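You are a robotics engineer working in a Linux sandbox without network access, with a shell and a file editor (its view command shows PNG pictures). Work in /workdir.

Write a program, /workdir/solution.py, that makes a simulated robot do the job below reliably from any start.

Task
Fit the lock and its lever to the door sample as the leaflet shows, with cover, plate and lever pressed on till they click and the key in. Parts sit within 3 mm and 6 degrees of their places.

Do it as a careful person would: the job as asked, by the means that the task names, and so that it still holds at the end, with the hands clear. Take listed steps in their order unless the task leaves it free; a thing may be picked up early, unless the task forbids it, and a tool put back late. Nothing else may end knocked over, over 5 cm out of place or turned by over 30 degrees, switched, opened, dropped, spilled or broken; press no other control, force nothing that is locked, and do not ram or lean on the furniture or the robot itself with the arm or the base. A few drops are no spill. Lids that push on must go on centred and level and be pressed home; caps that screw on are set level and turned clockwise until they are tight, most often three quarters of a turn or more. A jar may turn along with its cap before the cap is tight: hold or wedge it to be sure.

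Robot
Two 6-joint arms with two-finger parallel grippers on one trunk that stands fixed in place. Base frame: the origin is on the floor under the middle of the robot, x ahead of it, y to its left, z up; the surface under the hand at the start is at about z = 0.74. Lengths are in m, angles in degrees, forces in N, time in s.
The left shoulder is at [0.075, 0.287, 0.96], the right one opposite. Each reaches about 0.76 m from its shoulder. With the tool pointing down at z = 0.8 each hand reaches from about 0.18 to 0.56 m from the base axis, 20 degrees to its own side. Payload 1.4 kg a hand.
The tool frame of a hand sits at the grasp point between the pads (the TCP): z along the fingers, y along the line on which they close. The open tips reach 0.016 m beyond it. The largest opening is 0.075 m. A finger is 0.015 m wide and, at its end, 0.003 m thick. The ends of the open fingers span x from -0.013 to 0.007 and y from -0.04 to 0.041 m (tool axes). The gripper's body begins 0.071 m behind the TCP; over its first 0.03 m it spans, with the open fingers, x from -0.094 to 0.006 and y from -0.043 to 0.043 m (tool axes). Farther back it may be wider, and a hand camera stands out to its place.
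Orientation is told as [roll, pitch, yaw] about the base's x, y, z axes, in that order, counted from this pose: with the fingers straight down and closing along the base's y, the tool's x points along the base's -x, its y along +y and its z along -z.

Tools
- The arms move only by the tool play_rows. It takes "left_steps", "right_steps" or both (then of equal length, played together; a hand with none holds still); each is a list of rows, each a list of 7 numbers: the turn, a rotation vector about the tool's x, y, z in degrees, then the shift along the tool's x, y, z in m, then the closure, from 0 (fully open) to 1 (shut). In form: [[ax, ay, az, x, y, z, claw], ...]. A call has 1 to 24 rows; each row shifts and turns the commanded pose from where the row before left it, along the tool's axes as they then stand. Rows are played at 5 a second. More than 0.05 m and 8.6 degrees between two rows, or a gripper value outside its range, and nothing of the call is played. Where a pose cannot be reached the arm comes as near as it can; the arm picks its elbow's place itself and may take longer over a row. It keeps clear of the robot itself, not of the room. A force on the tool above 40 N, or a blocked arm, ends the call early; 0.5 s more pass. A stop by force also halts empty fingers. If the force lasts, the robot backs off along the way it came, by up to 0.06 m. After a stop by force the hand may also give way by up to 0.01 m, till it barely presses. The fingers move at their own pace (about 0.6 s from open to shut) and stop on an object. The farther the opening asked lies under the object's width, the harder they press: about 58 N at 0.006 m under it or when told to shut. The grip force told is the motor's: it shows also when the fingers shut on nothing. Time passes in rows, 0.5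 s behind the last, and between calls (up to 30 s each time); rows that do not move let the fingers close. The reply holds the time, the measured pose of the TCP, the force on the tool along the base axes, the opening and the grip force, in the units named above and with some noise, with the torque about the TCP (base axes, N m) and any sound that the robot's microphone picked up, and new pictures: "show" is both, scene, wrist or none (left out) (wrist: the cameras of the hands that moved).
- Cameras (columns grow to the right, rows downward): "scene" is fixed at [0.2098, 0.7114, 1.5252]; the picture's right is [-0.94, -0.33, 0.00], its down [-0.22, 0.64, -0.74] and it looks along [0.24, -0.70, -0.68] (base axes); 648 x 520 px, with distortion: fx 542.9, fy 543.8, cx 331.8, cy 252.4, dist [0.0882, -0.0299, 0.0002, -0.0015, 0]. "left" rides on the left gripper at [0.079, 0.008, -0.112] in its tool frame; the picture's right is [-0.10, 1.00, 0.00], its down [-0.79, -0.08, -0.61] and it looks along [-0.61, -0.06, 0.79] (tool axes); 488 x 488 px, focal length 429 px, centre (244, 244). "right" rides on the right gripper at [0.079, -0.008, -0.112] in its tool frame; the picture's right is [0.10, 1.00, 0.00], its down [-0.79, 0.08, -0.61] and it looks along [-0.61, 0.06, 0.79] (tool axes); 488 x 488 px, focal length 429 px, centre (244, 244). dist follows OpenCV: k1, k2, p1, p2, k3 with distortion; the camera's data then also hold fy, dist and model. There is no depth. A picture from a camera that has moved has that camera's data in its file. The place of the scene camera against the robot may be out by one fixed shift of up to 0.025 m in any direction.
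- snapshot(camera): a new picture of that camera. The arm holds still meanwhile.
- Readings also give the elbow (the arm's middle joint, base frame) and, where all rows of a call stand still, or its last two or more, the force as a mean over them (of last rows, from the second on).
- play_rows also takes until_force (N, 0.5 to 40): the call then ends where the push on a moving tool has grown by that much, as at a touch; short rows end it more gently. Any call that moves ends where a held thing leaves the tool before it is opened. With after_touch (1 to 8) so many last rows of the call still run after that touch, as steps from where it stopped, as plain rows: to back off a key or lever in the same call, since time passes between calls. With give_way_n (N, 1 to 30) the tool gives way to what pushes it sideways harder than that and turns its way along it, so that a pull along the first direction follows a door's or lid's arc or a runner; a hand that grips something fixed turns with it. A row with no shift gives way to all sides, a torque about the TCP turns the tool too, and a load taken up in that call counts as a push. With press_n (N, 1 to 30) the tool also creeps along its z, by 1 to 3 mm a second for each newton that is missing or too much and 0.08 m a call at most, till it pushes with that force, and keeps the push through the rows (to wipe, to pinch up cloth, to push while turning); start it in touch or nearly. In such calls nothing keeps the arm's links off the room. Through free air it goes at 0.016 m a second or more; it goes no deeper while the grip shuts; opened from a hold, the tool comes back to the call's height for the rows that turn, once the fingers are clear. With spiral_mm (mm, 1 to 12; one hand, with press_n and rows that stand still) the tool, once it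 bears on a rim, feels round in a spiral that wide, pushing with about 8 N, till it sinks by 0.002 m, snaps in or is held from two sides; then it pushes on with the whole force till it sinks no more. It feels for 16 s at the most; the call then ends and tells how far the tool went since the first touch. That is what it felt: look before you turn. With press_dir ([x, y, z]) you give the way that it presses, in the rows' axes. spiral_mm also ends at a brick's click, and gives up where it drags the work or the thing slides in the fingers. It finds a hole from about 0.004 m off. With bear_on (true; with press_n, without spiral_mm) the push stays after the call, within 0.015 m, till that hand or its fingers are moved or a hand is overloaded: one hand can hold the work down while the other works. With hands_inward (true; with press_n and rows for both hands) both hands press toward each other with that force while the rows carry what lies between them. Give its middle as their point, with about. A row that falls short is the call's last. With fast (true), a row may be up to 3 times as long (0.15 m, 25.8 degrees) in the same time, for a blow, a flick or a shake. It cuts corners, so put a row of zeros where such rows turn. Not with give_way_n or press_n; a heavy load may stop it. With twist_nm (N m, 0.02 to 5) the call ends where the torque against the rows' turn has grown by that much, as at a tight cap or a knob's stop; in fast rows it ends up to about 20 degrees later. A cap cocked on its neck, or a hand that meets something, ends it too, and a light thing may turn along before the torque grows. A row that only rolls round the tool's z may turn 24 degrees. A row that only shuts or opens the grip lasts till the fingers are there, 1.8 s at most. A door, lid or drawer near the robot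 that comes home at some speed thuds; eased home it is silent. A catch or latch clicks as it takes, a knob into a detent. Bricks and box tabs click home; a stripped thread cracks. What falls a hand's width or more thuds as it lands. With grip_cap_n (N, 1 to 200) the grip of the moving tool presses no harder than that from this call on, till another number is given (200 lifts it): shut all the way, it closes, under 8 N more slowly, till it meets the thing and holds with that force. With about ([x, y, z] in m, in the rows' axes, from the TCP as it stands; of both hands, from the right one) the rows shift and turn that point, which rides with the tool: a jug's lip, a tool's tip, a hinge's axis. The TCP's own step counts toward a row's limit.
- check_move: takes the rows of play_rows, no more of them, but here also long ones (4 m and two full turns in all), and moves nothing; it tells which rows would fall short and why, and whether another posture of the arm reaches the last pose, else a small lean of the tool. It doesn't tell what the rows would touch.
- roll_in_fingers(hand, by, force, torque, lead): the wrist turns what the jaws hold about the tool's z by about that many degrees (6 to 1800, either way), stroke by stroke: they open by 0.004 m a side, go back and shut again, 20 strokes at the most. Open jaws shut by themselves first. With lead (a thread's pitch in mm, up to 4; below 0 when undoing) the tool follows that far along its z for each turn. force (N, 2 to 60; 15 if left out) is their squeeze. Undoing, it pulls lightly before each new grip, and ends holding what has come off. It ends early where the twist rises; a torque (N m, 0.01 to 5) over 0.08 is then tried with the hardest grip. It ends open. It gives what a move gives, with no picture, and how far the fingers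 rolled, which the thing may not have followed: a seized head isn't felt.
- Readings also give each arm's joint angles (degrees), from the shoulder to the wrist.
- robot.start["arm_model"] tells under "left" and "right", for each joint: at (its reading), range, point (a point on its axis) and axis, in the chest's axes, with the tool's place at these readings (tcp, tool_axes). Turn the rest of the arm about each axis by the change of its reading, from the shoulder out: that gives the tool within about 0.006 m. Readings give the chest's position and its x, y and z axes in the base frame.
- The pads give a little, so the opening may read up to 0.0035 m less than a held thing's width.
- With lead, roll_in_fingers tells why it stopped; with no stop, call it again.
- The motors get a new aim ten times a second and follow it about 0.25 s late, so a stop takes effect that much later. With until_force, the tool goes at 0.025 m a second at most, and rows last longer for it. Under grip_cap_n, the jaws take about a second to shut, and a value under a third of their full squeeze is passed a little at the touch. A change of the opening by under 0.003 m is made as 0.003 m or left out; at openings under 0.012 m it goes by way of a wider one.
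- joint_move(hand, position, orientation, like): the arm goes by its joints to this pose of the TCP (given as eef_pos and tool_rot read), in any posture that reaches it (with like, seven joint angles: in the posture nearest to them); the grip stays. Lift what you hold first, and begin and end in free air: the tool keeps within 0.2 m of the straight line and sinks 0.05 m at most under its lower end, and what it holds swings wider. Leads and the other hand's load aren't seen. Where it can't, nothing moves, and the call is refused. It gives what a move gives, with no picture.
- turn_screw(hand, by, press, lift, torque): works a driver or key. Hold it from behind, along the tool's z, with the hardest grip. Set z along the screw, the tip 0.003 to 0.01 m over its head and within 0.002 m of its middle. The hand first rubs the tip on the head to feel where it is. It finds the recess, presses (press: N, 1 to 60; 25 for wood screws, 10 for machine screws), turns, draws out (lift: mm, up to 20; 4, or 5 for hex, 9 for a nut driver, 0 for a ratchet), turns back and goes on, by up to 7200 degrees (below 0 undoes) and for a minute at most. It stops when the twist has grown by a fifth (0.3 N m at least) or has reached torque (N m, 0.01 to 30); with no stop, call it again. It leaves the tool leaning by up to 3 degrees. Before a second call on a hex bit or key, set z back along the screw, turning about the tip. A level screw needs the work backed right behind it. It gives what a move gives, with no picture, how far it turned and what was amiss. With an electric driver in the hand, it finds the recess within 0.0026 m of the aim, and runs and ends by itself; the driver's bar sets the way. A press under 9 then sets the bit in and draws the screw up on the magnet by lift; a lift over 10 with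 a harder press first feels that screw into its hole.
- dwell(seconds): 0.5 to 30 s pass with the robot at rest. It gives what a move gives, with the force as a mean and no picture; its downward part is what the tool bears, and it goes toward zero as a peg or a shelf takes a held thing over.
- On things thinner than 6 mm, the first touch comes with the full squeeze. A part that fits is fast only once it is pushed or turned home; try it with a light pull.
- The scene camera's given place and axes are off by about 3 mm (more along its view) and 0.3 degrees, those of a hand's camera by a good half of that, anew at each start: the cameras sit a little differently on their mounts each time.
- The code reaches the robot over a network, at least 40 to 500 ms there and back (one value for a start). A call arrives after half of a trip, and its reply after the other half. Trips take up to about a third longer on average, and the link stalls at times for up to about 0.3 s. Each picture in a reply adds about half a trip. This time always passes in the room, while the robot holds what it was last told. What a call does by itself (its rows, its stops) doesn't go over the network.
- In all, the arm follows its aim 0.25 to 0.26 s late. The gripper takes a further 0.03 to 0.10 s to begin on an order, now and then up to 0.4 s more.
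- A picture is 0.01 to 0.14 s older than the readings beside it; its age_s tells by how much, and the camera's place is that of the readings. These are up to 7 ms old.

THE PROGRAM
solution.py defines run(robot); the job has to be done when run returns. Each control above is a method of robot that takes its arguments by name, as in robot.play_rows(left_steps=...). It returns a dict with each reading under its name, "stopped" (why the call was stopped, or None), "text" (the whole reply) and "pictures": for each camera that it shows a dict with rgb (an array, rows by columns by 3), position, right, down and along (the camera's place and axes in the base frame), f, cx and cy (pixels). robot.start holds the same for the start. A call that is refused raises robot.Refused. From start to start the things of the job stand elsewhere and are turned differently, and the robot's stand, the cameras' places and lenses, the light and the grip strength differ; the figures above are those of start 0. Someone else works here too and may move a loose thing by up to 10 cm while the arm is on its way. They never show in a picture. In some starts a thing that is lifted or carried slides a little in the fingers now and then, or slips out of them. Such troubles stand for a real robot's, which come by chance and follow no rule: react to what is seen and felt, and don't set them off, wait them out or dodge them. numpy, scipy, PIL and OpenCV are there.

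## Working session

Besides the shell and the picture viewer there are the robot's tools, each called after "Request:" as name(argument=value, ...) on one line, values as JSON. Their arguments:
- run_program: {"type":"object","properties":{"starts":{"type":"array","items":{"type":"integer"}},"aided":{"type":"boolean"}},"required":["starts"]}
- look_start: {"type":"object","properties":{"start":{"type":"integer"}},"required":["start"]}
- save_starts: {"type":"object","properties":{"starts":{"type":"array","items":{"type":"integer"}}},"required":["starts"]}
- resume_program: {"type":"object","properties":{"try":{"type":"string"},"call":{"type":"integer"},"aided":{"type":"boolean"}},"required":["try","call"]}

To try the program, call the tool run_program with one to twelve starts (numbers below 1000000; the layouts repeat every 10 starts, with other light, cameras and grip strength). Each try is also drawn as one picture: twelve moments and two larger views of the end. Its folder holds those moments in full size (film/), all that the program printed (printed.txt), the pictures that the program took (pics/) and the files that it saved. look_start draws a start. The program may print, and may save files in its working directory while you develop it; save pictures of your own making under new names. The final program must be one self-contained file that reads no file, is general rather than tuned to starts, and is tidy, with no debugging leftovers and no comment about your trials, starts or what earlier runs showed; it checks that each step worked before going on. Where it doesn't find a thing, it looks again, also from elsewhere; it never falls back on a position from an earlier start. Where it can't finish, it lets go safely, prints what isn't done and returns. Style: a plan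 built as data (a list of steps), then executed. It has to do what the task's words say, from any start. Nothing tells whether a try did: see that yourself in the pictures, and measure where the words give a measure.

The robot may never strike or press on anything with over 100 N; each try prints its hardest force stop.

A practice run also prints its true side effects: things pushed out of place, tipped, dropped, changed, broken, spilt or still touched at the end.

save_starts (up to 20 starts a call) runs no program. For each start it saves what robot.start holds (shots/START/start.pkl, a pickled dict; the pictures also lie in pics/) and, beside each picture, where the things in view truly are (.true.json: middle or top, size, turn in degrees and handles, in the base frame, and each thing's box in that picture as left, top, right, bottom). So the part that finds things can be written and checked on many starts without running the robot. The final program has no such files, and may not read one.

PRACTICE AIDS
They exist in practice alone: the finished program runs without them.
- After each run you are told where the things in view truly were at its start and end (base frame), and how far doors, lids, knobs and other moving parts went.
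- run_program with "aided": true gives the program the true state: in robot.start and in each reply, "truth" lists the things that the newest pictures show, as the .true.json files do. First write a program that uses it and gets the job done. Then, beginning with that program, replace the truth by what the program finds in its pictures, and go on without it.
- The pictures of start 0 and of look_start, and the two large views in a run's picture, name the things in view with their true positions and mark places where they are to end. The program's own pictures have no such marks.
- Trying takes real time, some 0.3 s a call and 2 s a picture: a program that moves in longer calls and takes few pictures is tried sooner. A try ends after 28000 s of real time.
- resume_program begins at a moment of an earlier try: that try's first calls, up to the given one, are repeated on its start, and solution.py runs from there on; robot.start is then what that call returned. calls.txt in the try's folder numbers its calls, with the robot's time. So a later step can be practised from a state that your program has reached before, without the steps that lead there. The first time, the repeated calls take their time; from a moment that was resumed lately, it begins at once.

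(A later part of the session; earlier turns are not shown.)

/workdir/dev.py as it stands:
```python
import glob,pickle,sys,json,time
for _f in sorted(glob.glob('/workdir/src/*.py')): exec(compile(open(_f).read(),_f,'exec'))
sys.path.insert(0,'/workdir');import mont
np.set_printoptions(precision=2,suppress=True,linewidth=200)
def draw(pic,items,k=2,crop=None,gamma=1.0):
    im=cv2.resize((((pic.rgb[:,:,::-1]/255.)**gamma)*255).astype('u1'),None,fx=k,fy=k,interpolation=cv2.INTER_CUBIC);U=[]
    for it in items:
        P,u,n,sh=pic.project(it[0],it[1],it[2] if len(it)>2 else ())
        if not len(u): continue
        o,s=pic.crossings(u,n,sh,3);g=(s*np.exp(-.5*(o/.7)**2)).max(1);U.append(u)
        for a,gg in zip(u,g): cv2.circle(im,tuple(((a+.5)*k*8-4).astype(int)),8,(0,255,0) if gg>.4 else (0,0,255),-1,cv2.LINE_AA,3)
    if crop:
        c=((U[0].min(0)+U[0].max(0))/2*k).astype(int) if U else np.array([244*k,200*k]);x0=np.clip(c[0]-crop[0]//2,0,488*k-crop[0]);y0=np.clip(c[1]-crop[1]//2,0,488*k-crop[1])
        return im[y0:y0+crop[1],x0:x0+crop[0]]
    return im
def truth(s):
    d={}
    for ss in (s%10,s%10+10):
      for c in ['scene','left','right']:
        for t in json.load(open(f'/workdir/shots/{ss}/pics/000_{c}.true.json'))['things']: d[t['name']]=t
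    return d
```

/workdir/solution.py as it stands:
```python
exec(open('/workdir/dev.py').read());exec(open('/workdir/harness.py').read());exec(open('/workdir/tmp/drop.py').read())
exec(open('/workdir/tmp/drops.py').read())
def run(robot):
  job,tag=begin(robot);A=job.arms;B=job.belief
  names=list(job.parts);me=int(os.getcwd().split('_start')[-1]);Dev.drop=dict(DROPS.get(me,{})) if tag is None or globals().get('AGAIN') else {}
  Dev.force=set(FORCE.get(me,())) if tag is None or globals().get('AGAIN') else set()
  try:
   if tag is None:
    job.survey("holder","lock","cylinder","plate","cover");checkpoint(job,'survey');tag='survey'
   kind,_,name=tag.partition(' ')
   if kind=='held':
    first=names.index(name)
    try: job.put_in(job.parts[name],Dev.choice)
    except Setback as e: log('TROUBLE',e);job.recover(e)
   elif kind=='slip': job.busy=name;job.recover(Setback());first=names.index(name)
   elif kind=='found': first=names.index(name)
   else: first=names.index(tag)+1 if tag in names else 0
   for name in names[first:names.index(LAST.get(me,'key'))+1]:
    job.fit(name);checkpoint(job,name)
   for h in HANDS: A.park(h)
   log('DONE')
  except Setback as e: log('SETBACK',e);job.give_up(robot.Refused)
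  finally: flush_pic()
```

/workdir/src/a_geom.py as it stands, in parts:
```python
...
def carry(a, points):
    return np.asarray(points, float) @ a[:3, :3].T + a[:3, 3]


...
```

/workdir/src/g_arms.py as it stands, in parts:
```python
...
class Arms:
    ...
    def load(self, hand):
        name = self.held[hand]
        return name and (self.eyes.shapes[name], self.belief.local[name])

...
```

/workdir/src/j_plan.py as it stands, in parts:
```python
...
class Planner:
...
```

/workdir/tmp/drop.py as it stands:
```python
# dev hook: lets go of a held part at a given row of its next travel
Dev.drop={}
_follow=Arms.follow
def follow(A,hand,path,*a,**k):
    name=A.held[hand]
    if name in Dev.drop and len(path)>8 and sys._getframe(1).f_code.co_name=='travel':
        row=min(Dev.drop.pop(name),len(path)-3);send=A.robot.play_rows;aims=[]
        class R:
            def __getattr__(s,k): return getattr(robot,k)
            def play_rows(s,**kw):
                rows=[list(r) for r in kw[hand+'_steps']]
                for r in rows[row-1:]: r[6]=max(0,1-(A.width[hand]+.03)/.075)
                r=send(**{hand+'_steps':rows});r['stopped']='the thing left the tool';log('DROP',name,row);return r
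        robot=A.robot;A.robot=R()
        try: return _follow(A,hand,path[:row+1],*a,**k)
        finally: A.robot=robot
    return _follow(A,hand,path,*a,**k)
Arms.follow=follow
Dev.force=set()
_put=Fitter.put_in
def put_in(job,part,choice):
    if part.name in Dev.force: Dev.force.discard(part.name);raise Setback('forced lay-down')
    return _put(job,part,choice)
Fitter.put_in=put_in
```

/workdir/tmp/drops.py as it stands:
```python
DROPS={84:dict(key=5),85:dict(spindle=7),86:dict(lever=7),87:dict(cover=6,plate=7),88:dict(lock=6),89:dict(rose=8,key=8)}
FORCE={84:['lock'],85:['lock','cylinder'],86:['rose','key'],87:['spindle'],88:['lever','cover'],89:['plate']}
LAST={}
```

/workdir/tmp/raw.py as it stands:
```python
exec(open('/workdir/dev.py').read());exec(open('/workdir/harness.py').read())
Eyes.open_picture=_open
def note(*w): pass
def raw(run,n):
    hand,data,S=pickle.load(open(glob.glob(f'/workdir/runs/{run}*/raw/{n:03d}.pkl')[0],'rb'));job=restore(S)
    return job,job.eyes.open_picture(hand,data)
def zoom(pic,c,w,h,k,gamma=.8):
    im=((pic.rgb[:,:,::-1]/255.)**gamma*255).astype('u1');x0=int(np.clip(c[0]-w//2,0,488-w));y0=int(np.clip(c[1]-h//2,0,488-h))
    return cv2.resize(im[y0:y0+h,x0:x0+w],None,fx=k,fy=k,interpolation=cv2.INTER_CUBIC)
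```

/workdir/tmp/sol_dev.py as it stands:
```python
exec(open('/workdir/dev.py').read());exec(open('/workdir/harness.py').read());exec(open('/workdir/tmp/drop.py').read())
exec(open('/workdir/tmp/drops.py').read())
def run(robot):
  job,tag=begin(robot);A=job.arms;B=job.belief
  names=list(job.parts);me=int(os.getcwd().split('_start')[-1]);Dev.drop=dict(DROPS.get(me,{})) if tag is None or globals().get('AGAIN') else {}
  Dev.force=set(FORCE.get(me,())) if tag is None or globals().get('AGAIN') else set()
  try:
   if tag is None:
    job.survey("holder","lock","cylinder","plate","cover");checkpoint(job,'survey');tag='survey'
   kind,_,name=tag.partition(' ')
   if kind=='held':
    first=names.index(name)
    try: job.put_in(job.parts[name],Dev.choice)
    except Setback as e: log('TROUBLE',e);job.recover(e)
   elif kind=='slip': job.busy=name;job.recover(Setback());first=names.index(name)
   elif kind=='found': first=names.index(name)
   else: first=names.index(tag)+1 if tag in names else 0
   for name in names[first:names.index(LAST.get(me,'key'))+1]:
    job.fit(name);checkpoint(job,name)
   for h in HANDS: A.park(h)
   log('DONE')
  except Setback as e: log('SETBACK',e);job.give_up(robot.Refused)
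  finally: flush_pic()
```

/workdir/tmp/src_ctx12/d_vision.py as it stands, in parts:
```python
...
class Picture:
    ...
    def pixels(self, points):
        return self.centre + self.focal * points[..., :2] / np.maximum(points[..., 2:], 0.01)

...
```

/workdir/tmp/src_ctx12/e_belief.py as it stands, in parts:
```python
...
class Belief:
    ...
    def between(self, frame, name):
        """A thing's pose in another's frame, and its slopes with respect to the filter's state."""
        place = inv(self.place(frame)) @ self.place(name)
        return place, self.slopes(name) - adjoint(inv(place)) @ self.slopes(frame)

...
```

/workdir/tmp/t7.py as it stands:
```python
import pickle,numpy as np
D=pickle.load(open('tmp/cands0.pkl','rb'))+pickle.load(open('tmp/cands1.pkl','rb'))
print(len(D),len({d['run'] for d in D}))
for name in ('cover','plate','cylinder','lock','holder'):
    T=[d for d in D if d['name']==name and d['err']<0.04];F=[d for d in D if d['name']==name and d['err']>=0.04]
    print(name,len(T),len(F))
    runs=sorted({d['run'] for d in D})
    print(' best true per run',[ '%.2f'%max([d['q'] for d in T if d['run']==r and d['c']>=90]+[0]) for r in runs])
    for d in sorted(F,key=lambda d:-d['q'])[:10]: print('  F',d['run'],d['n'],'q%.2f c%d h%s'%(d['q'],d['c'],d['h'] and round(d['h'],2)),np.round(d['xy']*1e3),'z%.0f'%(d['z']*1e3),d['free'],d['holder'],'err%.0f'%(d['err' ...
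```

```bash
cd /workdir && printf '051_start84/ck_344.pkl\n051_start89/ck_530.pkl\n051_start86/ck_154.pkl\n' >> resume.txt && cp tmp/sol_dev.py solution.py && echo "LAST={86:'cover'}" >> tmp/drops.py && cat tmp/sum.sh
```

```text
#!/bin/bash
for d in /workdir/runs/$1_start*; do echo "== $(basename $d) $(grep -E 'CHECKPOINT' $d/log.txt | grep -v -e held -e found | awk '{printf "%s:%d ", substr($4,1,3), $1}')"; grep -E "TROUBLE|SETBACK|AGAIN|DROP|blocked|DONE|HUNT|RAKE|excess [1-9]" $d/log.txt | sed 's/  */ /g; s/; the commanded.*//; s/play_rows {} //' | cut -c1-${3:-170} | head -${2:-12}; done
```

Request:
resume_program(try="051_start84", call=344)

```text
start 84: the program ran to its end; ended at 874 s after 72 calls; force stops 0; side effects: none; picture: runs/052_start84/film.png
truly, at the start (base frame, m): mortise lock middle [0.532, 0.235, 0.771], turned -80.0 degrees; lock cylinder middle [0.661, -0.349, 0.774], turned -145.0 degrees; square spindle middle [0.398, -0.302, 0.791], turned -100.0 degrees; handle rose middle [0.464, -0.329, 0.769], turned -100.0 degrees; door key middle [0.375, -0.436, 0.772], turned -100.0 degrees; keyhole plate middle [0.396, 0.229, 0.744], turned -138.0 degrees; door lever middle [0.49, -0.455, 0.798], turned -100.0 degrees; fittings holder middle [0.425, -0.383, 0.768], turned -100.0 degrees; lock rest middle [0.542, 0.236, 0.752], turned -80.0 degrees
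truly, at the end (base frame, m): mortise lock middle [0.56, -0.055, 0.786], turned -90.0 degrees; lock cylinder middle [0.58, -0.106, 0.786], turned -90.0 degrees; door key middle [0.58, -0.097, 0.822], turned 91.0 degrees; rose cover middle [0.58, -0.025, 0.812], turned -163.0 degrees; keyhole plate middle [0.58, -0.105, 0.812], turned -90.0 degrees; door lever middle [0.636, -0.025, 0.846], turned -90.0 degrees; fittings holder middle [0.425, -0.383, 0.768], turned -100.0 degrees; drain grate middle [0.481, 0.485, 0.76], turned -90.0 degrees; grate rest middle [0.481, 0.485, 0.749], turned -90.0 degrees; lock rest middle [0.545, 0.236, 0.752], turned -79.0 degrees; drain frame middle [0.485, 0.615, 0.76], turned -90.0 degrees; dip tube middle [0.585, 0.482, 0.761], turned -90.0 degrees
```

```bash
cd /workdir && grep -vE "settle|  pic" runs/052_start84/log.txt | cut -c1-150 | head -50
```

```text
  0.0 TAKE key right 50.833772170377344 [ 9.8  0.  -1.8] 0.0249
740.8 closed 23.8 24.9 [ 0.6  0.   0.9 -0.1  0.4  0.1]
743.3 in hand [ 1.4 -0.3 -1.  -0.4  2.  -0.1] 0.755841301382813
755.4 TAKE key left 25.782893930327212 [-0.  0. 10.] 0.0086
776.3 closed 7.3 8.6 [ 0.7 -0.   0.2  0.2  0.1  0.1]
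794.6 in hand [ 2.1  0.1 -1.4 -0.  -0.4  0.5] 0.24275421565510233
798.2 TAKE key right 12.235626124160905 [ 7.1  0.  -7.1] 0.0249
815.6 closed 24.0 24.9 [-0.6 -0.   0.4 -0.  -0.1  0.4]
833.8 in hand [-0.5 -0.1  0.  -0.  -0.3  0.3] 0.3197429768127393
836.1 CALL 397 dwell {'seconds': 0.5} F [0.1, 0.0, 0.3] 
836.1 CHECKPOINT 397 held key
855.1   off [-0.8 -1.1 22.7] [-0.1  0.1 -0.1]
857.6   off [-0.4 -1.4  6.4] [-0.2  0.3 -0.1]
859.4   off [ 0.4 -0.7 -0.3] [-0.2  0.  -0. ]
859.4   off [ 0.4 -0.7 -0.3] [-0.2  0.  -0. ]
866.8   off [ 0.3  0.1 -0.8] [ 0.1 -0.2  0.1]
869.1 CALL 415 dwell {'seconds': 0.5} F [0.2, -0.1, -0.1] 
869.1 CHECKPOINT 415 key
874.2 DONE
```

Request:
resume_program(try="051_start89", call=530)

```text
start 89: the program ran to its end; ended at 1359 s after 74 calls; force stops 0; side effects: none; picture: runs/053_start89/film.png
truly, at the start (base frame, m): mortise lock middle [0.617, 0.296, 0.771], turned -73.0 degrees; lock cylinder middle [0.466, -0.273, 0.774], turned 47.0 degrees; square spindle middle [0.42, -0.342, 0.791], turned -94.0 degrees; handle rose middle [0.489, -0.362, 0.769], turned -94.0 degrees; door key middle [0.411, -0.476, 0.772], turned -94.0 degrees; rose cover middle [0.346, 0.144, 0.745], turned -120.0 degrees; keyhole plate middle [0.362, 0.005, 0.744], turned -51.0 degrees; door lever middle [0.527, -0.485, 0.798], turned -94.0 degrees; fittings holder middle [0.455, -0.419, 0.768], turned -94.0 degrees
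truly, at the end (base frame, m): mortise lock middle [0.509, -0.055, 0.786], turned -90.0 degrees; lock cylinder middle [0.53, -0.106, 0.786], turned -90.0 degrees; door key middle [0.53, -0.098, 0.822], turned 90.0 degrees; rose cover middle [0.53, -0.025, 0.812], turned -166.0 degrees; keyhole plate middle [0.53, -0.105, 0.812], turned -90.0 degrees; door lever middle [0.586, -0.025, 0.846], turned -90.0 degrees; fittings holder middle [0.454, -0.419, 0.768], turned -94.0 degrees; drain grate middle [0.431, 0.485, 0.76], turned -90.0 degrees; grate rest middle [0.431, 0.485, 0.749], turned -90.0 degrees; dip tube middle [0.535, 0.482, 0.761], turned -90.0 degrees
```

Request:
resume_program(try="051_start86", call=154)

```text
start 86: the program ran to its end; ended at 419 s after 74 calls; force stops 0; side effects: none; picture: runs/054_start86/film.png
truly, at the start (base frame, m): mortise lock middle [0.589, 0.288, 0.771], turned -108.0 degrees; lock cylinder middle [0.559, -0.255, 0.774], turned 136.0 degrees; square spindle middle [0.29, -0.372, 0.791], turned -62.0 degrees; handle rose middle [0.359, -0.352, 0.769], turned -62.0 degrees; door key middle [0.354, -0.491, 0.772], turned -62.0 degrees; rose cover middle [0.39, 0.169, 0.745], turned -144.0 degrees; keyhole plate middle [0.293, -0.012, 0.744], turned -53.0 degrees; door lever middle [0.457, -0.436, 0.798], turned -62.0 degrees; fittings holder middle [0.361, -0.419, 0.768], turned -62.0 degrees
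truly, at the end (base frame, m): mortise lock middle [0.509, -0.055, 0.786], turned -90.0 degrees; lock cylinder middle [0.53, -0.105, 0.786], turned -90.0 degrees; square spindle middle [0.53, -0.025, 0.798], turned 0.0 degrees; door key middle [0.354, -0.491, 0.772], turned -62.0 degrees; rose cover middle [0.53, -0.025, 0.812], turned 170.0 degrees; keyhole plate middle [0.293, -0.012, 0.744], turned -53.0 degrees; door lever middle [0.457, -0.436, 0.798], turned -62.0 degrees; fittings holder middle [0.361, -0.419, 0.768], turned -62.0 degrees; drain grate middle [0.431, 0.485, 0.76], turned -90.0 degrees; grate rest middle [0.431, 0.485, 0.749], turned -90.0 degrees
```

```bash
cd /workdir && grep -vE "settle|  pic" runs/054_start86/log.txt | cut -c1-130 | head -30; grep -n "def key_shape" -A16 src/c_models.py; cat tmp/crop.py; grep "pic.*key" runs/053_start89/log.txt | cut -c1-100 | head -20
```

```text
  0.0 TAKE rose right 12.734480023260366 [-5.5 -1.5 -8.2] 0.05
316.7 LOOKALIKE rose 28 2.7659396018566014
316.7 TROUBLE the rose has moved
320.8 TAKE rose right 12.764641014855018 [-5.5 -1.5 -8.2] 0.05
334.6 closed 47.199999999999996 50.0 [-1.1  0.  -0.8 -0.1 -0.1  0.3]
336.4 in hand [-0.4 -0.1  0.4 -0.4  0.1 -0.6] 0.25774421960808114
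338.3 CALL 172 dwell {'seconds': 0.5} F [0.5, 0.1, -1.0] 
338.3 CHECKPOINT 172 held rose
349.0   off [-0.1 -0.5 34.3] [-0.   0.1 -0.2]
351.1   off [-1.3 -1.4 15.3] [-0.2  0.3  0.1]
352.7   off [ 0.4 -0.5  9.2] [-0.1  0.1  0. ]
354.5   off [-0.1 -0.   0.1] [-0.2  0.3 -0. ]
354.5   off [-0.1 -0.   0.1] [-0.2  0.3 -0. ]
360.5   off [ 0.2 -0.1  0. ] [ 0.3 -0.1  0. ]
362.1 CALL 189 dwell {'seconds': 0.5} F [0.7, 0.4, -0.3] 
362.1 CHECKPOINT 189 rose
362.1 TAKE cover right 13.542594292207887 [ 3.2  5.6 -7.7] 0.054
377.2 closed 52.699999999999996 54.0 [-0.7 -0.  -0.3 -0.6  0.2 -0.2]
378.8 in hand [-1.1 -0.2 -0.1 -0.6  0.1 -0.1] 0.20337530338614507
380.1 CALL 201 dwell {'seconds': 0.5} F [0.5, 1.3, -0.7] 
380.1 CHECKPOINT 201 held cover
392.6   off [-0.6 -0.3 28. ] [ 0.   0.  -0.1]
394.8   off [-3.4 -1.8  9.3] [-0.5  0.6  0.2]
396.2   off [-0.8 -0.1  7.6] [-0.3 -0.   0.1]
397.5   off [-1.8  0.4  2.6] [-0.1  0.3  0. ]
397.5   off [-1.8  0.4  2.6] [-0.1  0.3  0. ]
400.1   shove 12
400.1   off [ 0.4 -0.1  3. ] [ 0.2 -0.   0.3]
403.0   shove 16
403.0   off [ 1.5 -0.4  3.9] [ 0.  -0.  -0.1]
155:def key_shape():
156-    """Origin: the middle of the head's upper edge."""
157-    s = Shape()
158-    corners = np.array(list(product((-0.65, 0.65), (-10.25, 10.25), (-21.6, -2.1))))
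159-    for a, b in combinations(corners, 2):
160-        if np.count_nonzero(a - b) == 1:
161-            s.outline(a, b, 2.2, 1.3)
162-    s.solid((corners[:, None] + 2.2 * unit([v for v in product((-1, 0, 1), repeat=3) if any(v)])).reshape(-1, 3))
163-    half = [(1.2, 7, -23.8), (1.2, 7, -30), (1.2, 4.3, -30), (1.2, 4.3, -51.3), (0.5, 1.5, -56)]
164-    blade = np.array(half + [(x, -y, z) for x, y, z in half[::-1]])
165-    for a, b in zip(blade, blade[1:]):
166-        for side in (-1, 1):
167-            s.line(a * (side, 1, 1), b * (side, 1, 1), side * X, unit(np.cross(X, b - a)), 1.3)
168-    s.block((-1.2, -7, -30), (1.2, 7, -23.8))
169-    s.solid(np.vstack([blade[2:8], blade[2:8] * (-1, 1, 1)]))
170-    return s
171-
# crop.py run name n1 n2 ... : crops of debug pictures round a thing
exec(open('/workdir/tmp/raw.py').read())
run,name=sys.argv[1:3];ims=[];W=int(os.environ.get('W',300))
for n in map(int,sys.argv[3:]):
    job,p=raw(run,n);B=job.belief
    pl=B.between(p.camera,name)[0];sh=job.strays[name].shape if name in job.strays else job.eyes.shapes[name]
    c=p.pixels(carry(pl,[sh.middle]))[0]*2
    im=cv2.imread(glob.glob(f'runs/{run}*/dbg/{n:03d}.jpg')[0])
    x0,y0=np.clip(c-W//2,0,976-W).astype(int);im=cv2.resize(im[y0:y0+W,x0:x0+W],(360,360));cv2.putText(im,str(n),(3,14),0,.5,(0,255,255));ims.append(im)
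k=min(4,len(ims));ims+=[ims[0]*0]*(-len(ims)%k)
cv2.imwrite('tmp/m.png',np.vstack([np.hstack(ims[i:i+k]) for i in range(0,len(ims),k)]))
1221.9   pic 131 r key 0.72/160 s1 [ 1.4  0.6  0.2 -0.1 -1.3 -0.5]
1224.3   pic 132 r key 0.77/148 s4 [ 1.8 -0.2 -2.   0.2  0.7 -0.2]
1229.2   pic 133 r key 0.79/154 s1 [ 0.2 -0.5 -0.6 -0.  -0.   0. ]
1236.4   pic 134 r key 0.83/123 s1 [-1.5  0.1  1.3 -0.2 -0.4  0.1]
1254.0   pic 135 r key 0.73/126 s9 [ 0.6 -0.3 -0.8  0.5  0.1  0.4]
1258.8   pic 136 l key 0.86/143 s9 [-0.   1.2  1.3  0.  -0.8 -0.1]
1261.5   pic 137 l key 0.64/122 s3 [-0.2 -0.3  2.3 -0.  -0.1 -0.3]
1266.7   pic 138 l key 0.72/151 s12 [-0.1 -0.7  1.3 -0.1 -0.2  0.1]
1298.0   pic 141 r key 0.86/108 s2 [ 1.3  1.5 -2.3 -0.2 -0.2  0.5]
1300.6   pic 142 r key 0.83/108 s4 [ 1.6  0.1 -1.2  0.4  0.7  0.1]
1305.2   pic 143 r key 0.75/123 s1 [ 0.   0.1  0.3 -0.1 -0.3 -0.1]
1324.7   pic 144 r key 0.79/126 s1 [-1.2  0.3  0.5 -0.3  0.2  0.2]
1332.3   pic 145 r key 0.74/126 s1 [ 0.8  0.1 -0.2 -0.1  0.5 -0.1]
1334.3   pic 146 r key 0.70/126 s1 [ 0.6  0.1 -0.2 -0.1  0.3 -0.1]
1336.1   pic 147 r key 0.69/126 s0 [ 0.3  0.  -0.1  0.   0.1  0. ]
1352.2   pic 148 r key 0.83/97 s2 [ 1.3 -0.2 -1.3  0.1 -0.2 -0.2]
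```

```bash
cd /workdir && cat > tmp/t8.py <<'E'
exec(open('/workdir/tmp/raw.py').read())
ims=[]
for n in (131,133,136,138):
    job,p=raw('053_start89',n);B=job.belief
    hand,data,_=pickle.load(open('runs/053_start89/raw/%03d.pkl'%n,'rb'))
    pl=B.between(p.camera,'key')[0];c=p.pixels(carry(pl,[(0,0,-.03)]))[0].astype(int)
    x0,y0=np.clip(c-90,0,488-180);ims.append(cv2.resize(data['rgb'][y0:y0+180,x0:x0+180,::-1],(400,400),interpolation=cv2.INTER_CUBIC))
cv2.imwrite('tmp/m.png',np.hstack(ims))
E
python tmp/t8.py
```

```text
(no output)
```

View /workdir/tmp/m.png

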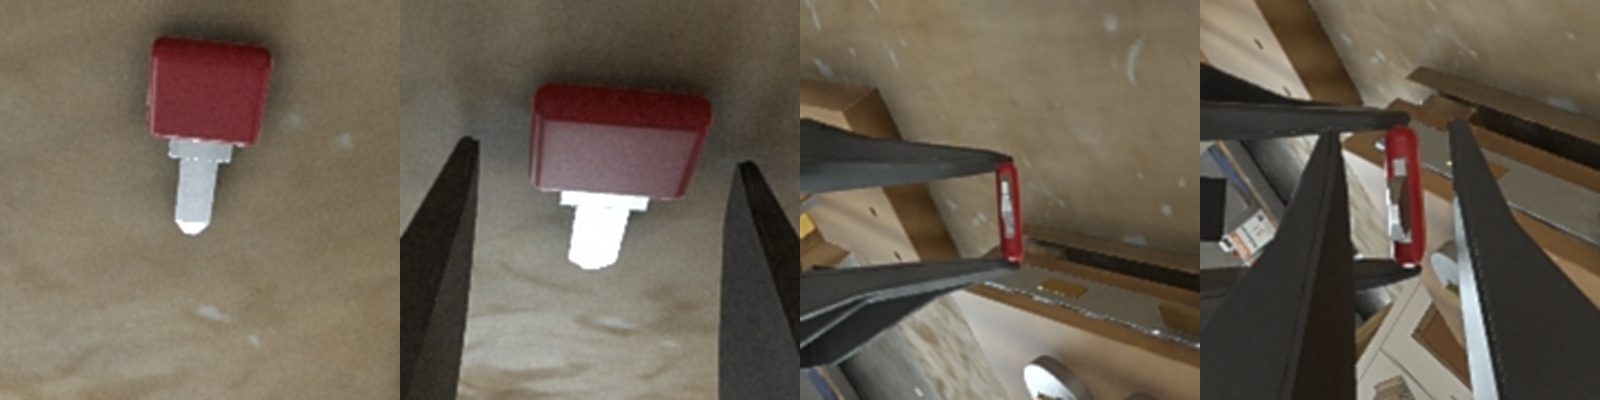

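```bash
cd /workdir && cat >> tmp/drop.py <<'E'
Dev.nodrag=0
_relay=Planner.relay
def relay(P,part,firsts,may_return=True):
    if Dev.nodrag and not any(P.arms.held.values()) and may_return: Dev.nodrag-=1;return None
    return _relay(P,part,firsts,may_return)
Planner.relay=relay
E
echo "Dev.nodrag=1" >> tmp/drops.py; python tmp/t7.py | head -30
```

```text
2210 36
cover 132 219
 best true per run ['0.83', '0.85', '0.80', '0.83', '0.84', '0.78', '0.79', '0.81', '0.81', '0.79', '0.85', '0.84', '0.83', '0.82', '0.82', '0.85', '0.85', '0.82', '0.84', '0.82', '0.76', '0.80', '0.81', '0.83', '0.77', '0.85', '0.80', '0.83', '0.83', '0.84', '0.82', '0.75', '0.89', '0.73', '0.83', '0.83']
  F 051_start89 3 q0.89 c63 h0.91 [ 495. -375.] z739 True False err540
  F 040_start63 23 q0.83 c130 h0.88 [460. 195.] z747 True True err83
  F 044_start82 4 q0.81 c138 h0.88 [ 486. -383.] z745 True False err590
  F 040_start63 22 q0.80 c67 h0.69 [461. 195.] z747 True True err83
  F 042_start76 4 q0.79 c136 h0.86 [ 377. -353.] z746 True False err522
  F 040_start62 4 q0.79 c137 h0.81 [ 485. -382.] z747 True False err589
  F 044_start61 4 q0.78 c138 h0.77 [ 532. -358.] z745 True False err402
  F 042_start75 3 q0.77 c137 h0.84 [ 590. -363.] z742 True False err548
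  F 042_start82 4 q0.77 c137 h0.78 [ 485. -382.] z745 True False err589
  F 042_start80 3 q0.76 c138 h0.74 [ 657. -268.] z740 True False err501
plate 270 443
 best true per run ['0.77', '0.86', '0.84', '0.85', '0.87', '0.73', '0.72', '0.74', '0.83', '0.79', '0.83', '0.84', '0.77', '0.77', '0.82', '0.87', '0.81', '0.81', '0.82', '0.81', '0.78', '0.79', '0.78', '0.85', '0.85', '0.85', '0.83', '0.83', '0.84', '0.83', '0.84', '0.78', '0.88', '0.73', '0.85', '0.82']
  F 040_start61 8 q0.75 c167 h0.85 [393. 148.] z744 True True err97
  F 040_start61 8 q0.74 c167 h0.86 [393. 148.] z744 True True err97
  F 044_start82 11 q0.66 c97 h0.36 [563. 219.] z741 False True err359
  F 042_start78 2 q0.66 c129 h0.56 [614. 604.] z748 True False err575
  F 042_start78 2 q0.66 c128 h0.64 [613. 606.] z748 True False err576
  F 040_start64 20 q0.66 c169 h0.8 [477. 504.] z745 True True err287
  F 040_start62 11 q0.65 c98 h0.34 [563. 218.] z742 True True err358
  F 040_start62 14 q0.65 c150 h0.43 [563. 219.] z741 False True err359
  F 044_start62 11 q0.64 c99 h0.34 [563. 217.] z742 True True err357
  F 042_start80 5 q0.64 c169 h0.32 [422. 179.] z747 True True err169
cylinder 333 51
 best true per run ['0.63', '0.77', '0.62', '0.82', '0.85', '0.67', '0.67', '0.73', '0.72', '0.71', '0.73', '0.69', '0.70', '0.71', '0.75', '0.80', '0.61', '0.56', '0.72', '0.66', '0.61', '0.68', '0.61', '0.66', '0.58', '0.85', '0.72', '0.73', '0.69', '0.67', '0.66', '0.69', '0.76', '0.74', '0.79', '0.75']
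  F 040_start63 9 q0.61 c68 hNone [ 520. -266.] z797 False True err81
  F 040_start60 13 q0.60 c77 hNone [ 528. -105.] z802 False True err325
  F 042_start72 6 q0.60 c78 hNone [ 488. -231.] z804 False True err334
```

Request:
resume_program(try="051_start89", call=530)

```text
start 89: the program ran to its end; ended at 1398 s after 99 calls; force stops 0; side effects: none; picture: runs/055_start89/film.png
truly, at the start (base frame, m): mortise lock middle [0.617, 0.296, 0.771], turned -73.0 degrees; lock cylinder middle [0.466, -0.273, 0.774], turned 47.0 degrees; square spindle middle [0.42, -0.342, 0.791], turned -94.0 degrees; handle rose middle [0.489, -0.362, 0.769], turned -94.0 degrees; door key middle [0.411, -0.476, 0.772], turned -94.0 degrees; rose cover middle [0.346, 0.144, 0.745], turned -120.0 degrees; keyhole plate middle [0.362, 0.005, 0.744], turned -51.0 degrees; door lever middle [0.527, -0.485, 0.798], turned -94.0 degrees; fittings holder middle [0.455, -0.419, 0.768], turned -94.0 degrees
truly, at the end (base frame, m): mortise lock middle [0.509, -0.055, 0.786], turned -90.0 degrees; lock cylinder middle [0.53, -0.106, 0.786], turned -90.0 degrees; door key middle [0.53, -0.098, 0.822], turned 89.0 degrees; rose cover middle [0.53, -0.025, 0.812], turned -166.0 degrees; keyhole plate middle [0.53, -0.105, 0.812], turned -90.0 degrees; door lever middle [0.586, -0.025, 0.846], turned -90.0 degrees; fittings holder middle [0.454, -0.419, 0.768], turned -94.0 degrees; drain grate middle [0.431, 0.485, 0.76], turned -90.0 degrees; grate rest middle [0.431, 0.485, 0.749], turned -90.0 degrees; dip tube middle [0.535, 0.482, 0.761], turned -90.0 degrees
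```

```bash
cd /workdir && grep -vE "settle|  pic" runs/055_start89/log.txt | cut -c1-160 | head -14; cat > tmp/t7.py <<'E'
import pickle,numpy as np
D=pickle.load(open('tmp/cands0.pkl','rb'))+pickle.load(open('tmp/cands1.pkl','rb'))
runs=sorted({d['run'] for d in D})
for name,lc in (('cover',90),('plate',110),('cylinder',100),('lock',220),('holder',150)):
    # true = within 4 cm, or moved copy (<11 cm and high q)
    T=[d for d in D if d['name']==name and d['err']<0.11 and d['c']>=lc];F=[d for d in D if d['name']==name and d['err']>=0.11 and d['c']>=lc]
    if name=='cover': F=[d for d in F if d['free'] and d['holder']]
    print(name,len(T),len(F), 'best true per run, lowest',np.round(np.sort([max([d['q'] for d in T if d['run']==r]+[0]) for r in runs])[:8],2))
    print('  true q pct',np.round(np.percentile([d['q'] for d in T],[5,25,50,75]),2),'holes pct',np.round(np.percentile([d['h'] or 0 for d in T if d['q']>.6],[2,10,25,50]),2))
    for d in sorted([d for d in F if (d['h'] or 0)>0.55 or name=='cylinder'],key=lambda d:-d['q'])[:7]: print('  F',d['run'],d['n'],'q%.2f c%d h%s'%(d['q'],d['c'],d['h'] and round(d['h'],2)),np.round(d['xy']*1e3),'z%.0f'%(d['z']*1e3),d['free'],d['holder'],'err%.0f'%(d['err']*1e3))
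E
python tmp/t7.py
```

```text
  0.0 DRAG key right -15.31838191274052 [-6.9 39.4  0. ] [ 4.   0.  -9.2]
1238.8 TROUBLE the key could not be picked up where it lay
1252.7 HUNT key [ 619.1 -371.3    3.5] [-10.   0.   0.] merit 171 q 0.78 clear 3 afloat 0.6 proof 1.0 None
1257.2 CALL 556 dwell {'seconds': 0.5} F [-0.5, 0.2, 0.3] 
1257.2 CHECKPOINT 556 found key
1257.2 TAKE key right 48.60908304217932 [ 6.4  0.  -7.7] 0.0249
1274.9 closed 23.8 24.9 [-0.   0.   0.2  0.   0.2  0. ]
1277.2 in hand [ 0.  -0.1  0.7 -0.2  0.2 -0.3] -0.05603137987272189
1289.0 TAKE key left 24.57229920806479 [5.  0.  8.7] 0.0086
1307.9 closed 7.3 8.6 [ 0.6 -0.  -0.7 -0.1  0.1  0.1]
1325.4 in hand [ 0.6  0.  -0.7 -0.1  0.1  0.1] 0.3343846615578426
1329.1 TAKE key right 11.105510489359526 [ 5.7  0.  -8.2] 0.0249
1345.0 closed 23.8 24.9 [-1.2 -0.   0.8  0.2 -0.   0.3]
1362.0 in hand [-1.  -0.2  0.8  0.1 -2.2  0.3] 0.12766945343242536
cover 124 56 best true per run, lowest [0.73 0.75 0.76 0.77 0.78 0.79 0.79 0.8 ]
  true q pct [0.65 0.72 0.77 0.82] holes pct [0.61 0.7  0.78 0.87]
  F 040_start63 17 q0.54 c100 h0.67 [ 727. -156.] z739 True True err511
  F 040_start64 10 q0.53 c113 h0.62 [ 780. -615.] z744 True True err1058
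  F 040_start63 17 q0.53 c98 h0.67 [ 722. -151.] z743 True True err503
  F 040_start64 10 q0.52 c93 h0.63 [ 743. -616.] z745 True True err1046
  F 040_start63 17 q0.51 c102 h0.68 [ 745. -168.] z738 True True err531
  F 040_start66 10 q0.50 c117 h0.66 [ 744. -600.] z742 True True err847
  F 040_start64 11 q0.49 c138 h0.63 [ 648. -632.] z746 True True err1034
plate 272 382 best true per run, lowest [0.72 0.73 0.73 0.74 0.77 0.77 0.77 0.78]
  true q pct [0.58 0.63 0.68 0.79] holes pct [0.34 0.38 0.41 0.75]
  F 042_start78 2 q0.66 c129 h0.56 [614. 604.] z748 True False err575
  F 042_start78 2 q0.66 c128 h0.64 [613. 606.] z748 True False err576
  F 040_start64 20 q0.66 c169 h0.8 [477. 504.] z745 True True err287
  F 042_start78 2 q0.63 c128 h0.6 [617. 605.] z748 True False err577
  F 040_start64 20 q0.62 c169 h0.71 [477. 503.] z746 True True err285
  F 042_start77 1 q0.61 c116 h0.78 [436. 478.] z750 True False err305
  F 051_start88 1 q0.60 c169 h0.61 [507. 575.] z749 True False err517
cylinder 293 36 best true per run, lowest [0.56 0.58 0.61 0.61 0.61 0.62 0.63 0.65]
  true q pct [0.47 0.53 0.63 0.7 ] holes pct [0.   0.15 0.71 0.85]
  F 040_start64 23 q0.56 c111 hNone [811. 276.] z802 True True err643
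  F 040_start64 21 q0.53 c180 h0.08 [790. 277.] z810 True True err639
  F 040_start62 4 q0.50 c162 h0.54 [ 479. -165.] z807 False False err395
  F 040_start63 17 q0.50 c104 h0.48 [ 541. -424.] z800 False True err194
  F 040_start67 24 q0.50 c161 h0.5 [797. 191.] z805 True True err698
  F 040_start64 21 q0.49 c138 hNone [738. 272.] z810 True True err626
  F 040_start61 5 q0.48 c152 h0.36 [474. -69.] z802 False True err322
lock 356 3 best true per run, lowest [0.62 0.65 0.65 0.66 0.67 0.67 0.67 0.69]
  true q pct [0.54 0.65 0.7  0.74] holes pct [0.56 0.64 0.69 0.76]
holder 140 9 best true per run, lowest [0.67 0.7  0.71 0.73 0.74 0.74 0.75 0.76]
  true q pct [0.56 0.73 0.77 0.82] holes pct [0.73 0.77 0.8  0.84]
  F 040_start61 3 q0.46 c164 h0.58 [777. -91.] z760 True False err431
  F 040_start67 6 q0.46 c186 h0.84 [621. 148.] z767 True True err543
```

```bash
cd /workdir && cat tmp/ed.py; sed -n 1,60p src/h_search_fallen.py; grep -n "def hand_shape" -B2 -A32 src/c_models.py; grep -n "def finger_shape" -A22 src/c_models.py
```

```text
def sub(p,*pairs):
    p='/workdir/src/'+p if '/' not in p else p
    s=open(p).read()
    for a,b in pairs:
        assert s.count(a)==1,(p,a,s.count(a));s=s.replace(a,b)
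    open(p,'w').write(s)


# ---------------------------------------------------------------- parts that have fallen

class Pinch:
    """A place at which the fingers can close on a part that lies anyhow. Lengths are in millimetres."""

    PAD = np.array([(x, 0, z) for z in np.arange(-10, 16, 0.5) for x in np.arange(7, -5 - 0.84 * (15.5 - z), -0.5)])

    def __init__(self, middle, across, width, cost=0.0, slack=14, depths=(8, 6, 4.5, 3.5, 2.5, 1.8, 1), way=None):
        self.middle, self.across, self.width = np.array(middle, float), across, width
        self.cost, self.slack, self.depths, self.way = cost, slack, depths, way

    def tool(self, across, way, lean, depth):
        """The tool's pose that has the pads so deep past the pinch, leaned from the way along which they come."""
        axes = np.c_[np.cross(across, way), across, way] @ turn(Y, -lean)
        behind = np.max(self.PAD @ (way @ axes)) - self.PAD @ (way @ axes)
        return pose((self.middle - axes @ self.PAD[np.abs(behind - depth) < 0.4].mean(0)) * MM, axes)

    def free_grips(self):
        """Yields grips from all round, for a part that is held up in the air."""
        first = unit(np.cross(self.across, np.eye(3)[np.abs(self.across).argmin()]))
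        for across, angle in product((self.across, -self.across), range(0, 360, 30)):
            way = turn(across, angle) @ first
            yield Grip(self.tool(across, way, 0, self.depths[0]), self.width, self.slack, self.cost, way)

    def grips(self, place, relief):
        """Yields grips for the part at a place on the table, each as deep as what lies below allows."""
        down = -place[2, :3]
        way = down - self.across * (down @ self.across) if self.way is None else self.way * (self.way @ down)
        if way @ down < 0.67:
            return
        way = unit(way)
        tips = np.vstack([hand_shape(width * MM).cloud for width in (self.width, self.width + self.slack)])
        for across, lean in product((self.across, -self.across), range(-30, 51, 10)):
            for depth in self.depths:
                tool = self.tool(across, way, lean, depth)
                if relief.drop(carry(place @ tool, tips)) > 0.0006:
                    cost = self.cost + 0.08 * abs(lean - 5) + 15 * np.sqrt(1.001 - way @ down) + 8 / depth
                    yield Grip(tool, self.width, self.slack, cost, way, touch=depth < 3)
                    break


def pinches_round(middle, axis, width, **options):
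    """Pinches from all sides on a round bar or disc."""
    return [Pinch(middle, turn(axis, angle) @ Y, width, **options) for angle in range(0, 180, 15)]


class Stray:
    """A part as it may lie after a fall.

    It tends to lie with one of the directions `downs` below. Its `twins` are turns after which it looks
    nearly the same, and after a `reversal` it is the same. `tint` tells for its `probes` whether they
    are steel (0), brass (1), red (2) or dull steel (3).
    """

    def __init__(self, shape, downs, twins, pinches, tint=lambda points: 0, probes=None, reversal=np.eye(4)):
        self.shape, self.downs, self.twins, self.pinches, self.reversal = shape.unshaded(), downs, twins, pinches, reversal
        self.probes = np.array(probes) * MM if probes else shape.core(28)
        self.tints = tint(self.probes / MM) + np.zeros(len(self.probes), int)
191-
192-
193:def hand_shape(opening, tips=True):
194-    """The gripper with its camera and wrist, in the tool frame."""
195-    return built_hand(round(opening / MM), tips)
196-
197-
198-@lru_cache(maxsize=None)
199-def built_hand(opening_mm, tips):
200-    s = finger_shape(opening_mm * MM, tips)
201-    s.solid([(x, y, z) for y in (-22, 22) for x, z in ((89, -102), (67, -119), (84, -141), (106, -124))])
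202-    s.rod((-12, 0, -138), (80, 0, -124), 14, outline=False)
203-    s.rod((-44, 0, -200), (-44, 0, -101), 33, outline=False)
204-    return s
205-
206-
207-@lru_cache(maxsize=1)
208-def forearm_shape():
209-    """Origin: the wrist's pitch joint; z runs toward the elbow."""
210-    s = Shape()
211-    s.rod((0, 0, -35), (0, 0, 250), 40, outline=False)
212-    return s
213-
214-
215-@lru_cache(maxsize=1)
216-def wrist_shape():
217-    """The motor of the wrist's side joint. Origin: where the last two axes meet; z runs along the motor."""
218-    s = Shape()
219-    s.rod((0, 0, 0), (0, 0, 105), 33, outline=False)
220-    return s
221-
222-
223-@lru_cache(maxsize=1)
224-def platform_shape():
225-    """The robot's own platform and post in the base frame, with the margin that the robot keeps."""
173:def finger_shape(opening, tips=True):
174-    """The fingers and the gripper's body in the tool frame, with edges near the tips."""
175-    s = Shape()
176-    for side in (-1, 1):
177-        def at(x, out, z):
178-            return x, side * (opening / MM / 2 + out), z
179-        s.line(at(7.05, 3.05, 13.2), at(7.05, 6.7, -7.3), X, step=1.5)
180-        s.line(at(7.3, 7.75, -13.3), at(7.3, 15.7, -32.3), X, step=1.5)
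181-        s.line(at(6, 0.6, 16.1), at(6, 2.0, 16.1), X, step=0.5)
182-        s.line(at(3, 0, 14.45), at(-2, 0, 14.45), -side * Y, step=1.2)
183-        s.line(at(-9, 0, 10.2), at(-36.2, 1.2, -21.3), -side * Y, step=3)
184-        waist = [at(-26, 0, -10), at(7, 0, -10), at(-26, 3, -10), at(7, 7.3, -10)]
185-        if tips:
186-            s.solid(waist + [at(7, 0, 16), at(-5, 0, 15), at(7, 2.6, 16), at(-5, 2.6, 15)])
187-        s.solid(waist + [at(7, 22, -47), at(7, 24, -66), at(7, 0, -66), at(-76, 0, -66), at(-76, 24, -66)])
188-        s.solid([at(x, out, z) for out in (0, 24) for x, z in ((-55, -48), (-94, -60), (-94, -72), (-55, -72))])
189-    s.block((-94, -43, -101), (9, 43, -64))
190-    return s
191-
192-
193-def hand_shape(opening, tips=True):
194-    """The gripper with its camera and wrist, in the tool frame."""
195-    return built_hand(round(opening / MM), tips)
```

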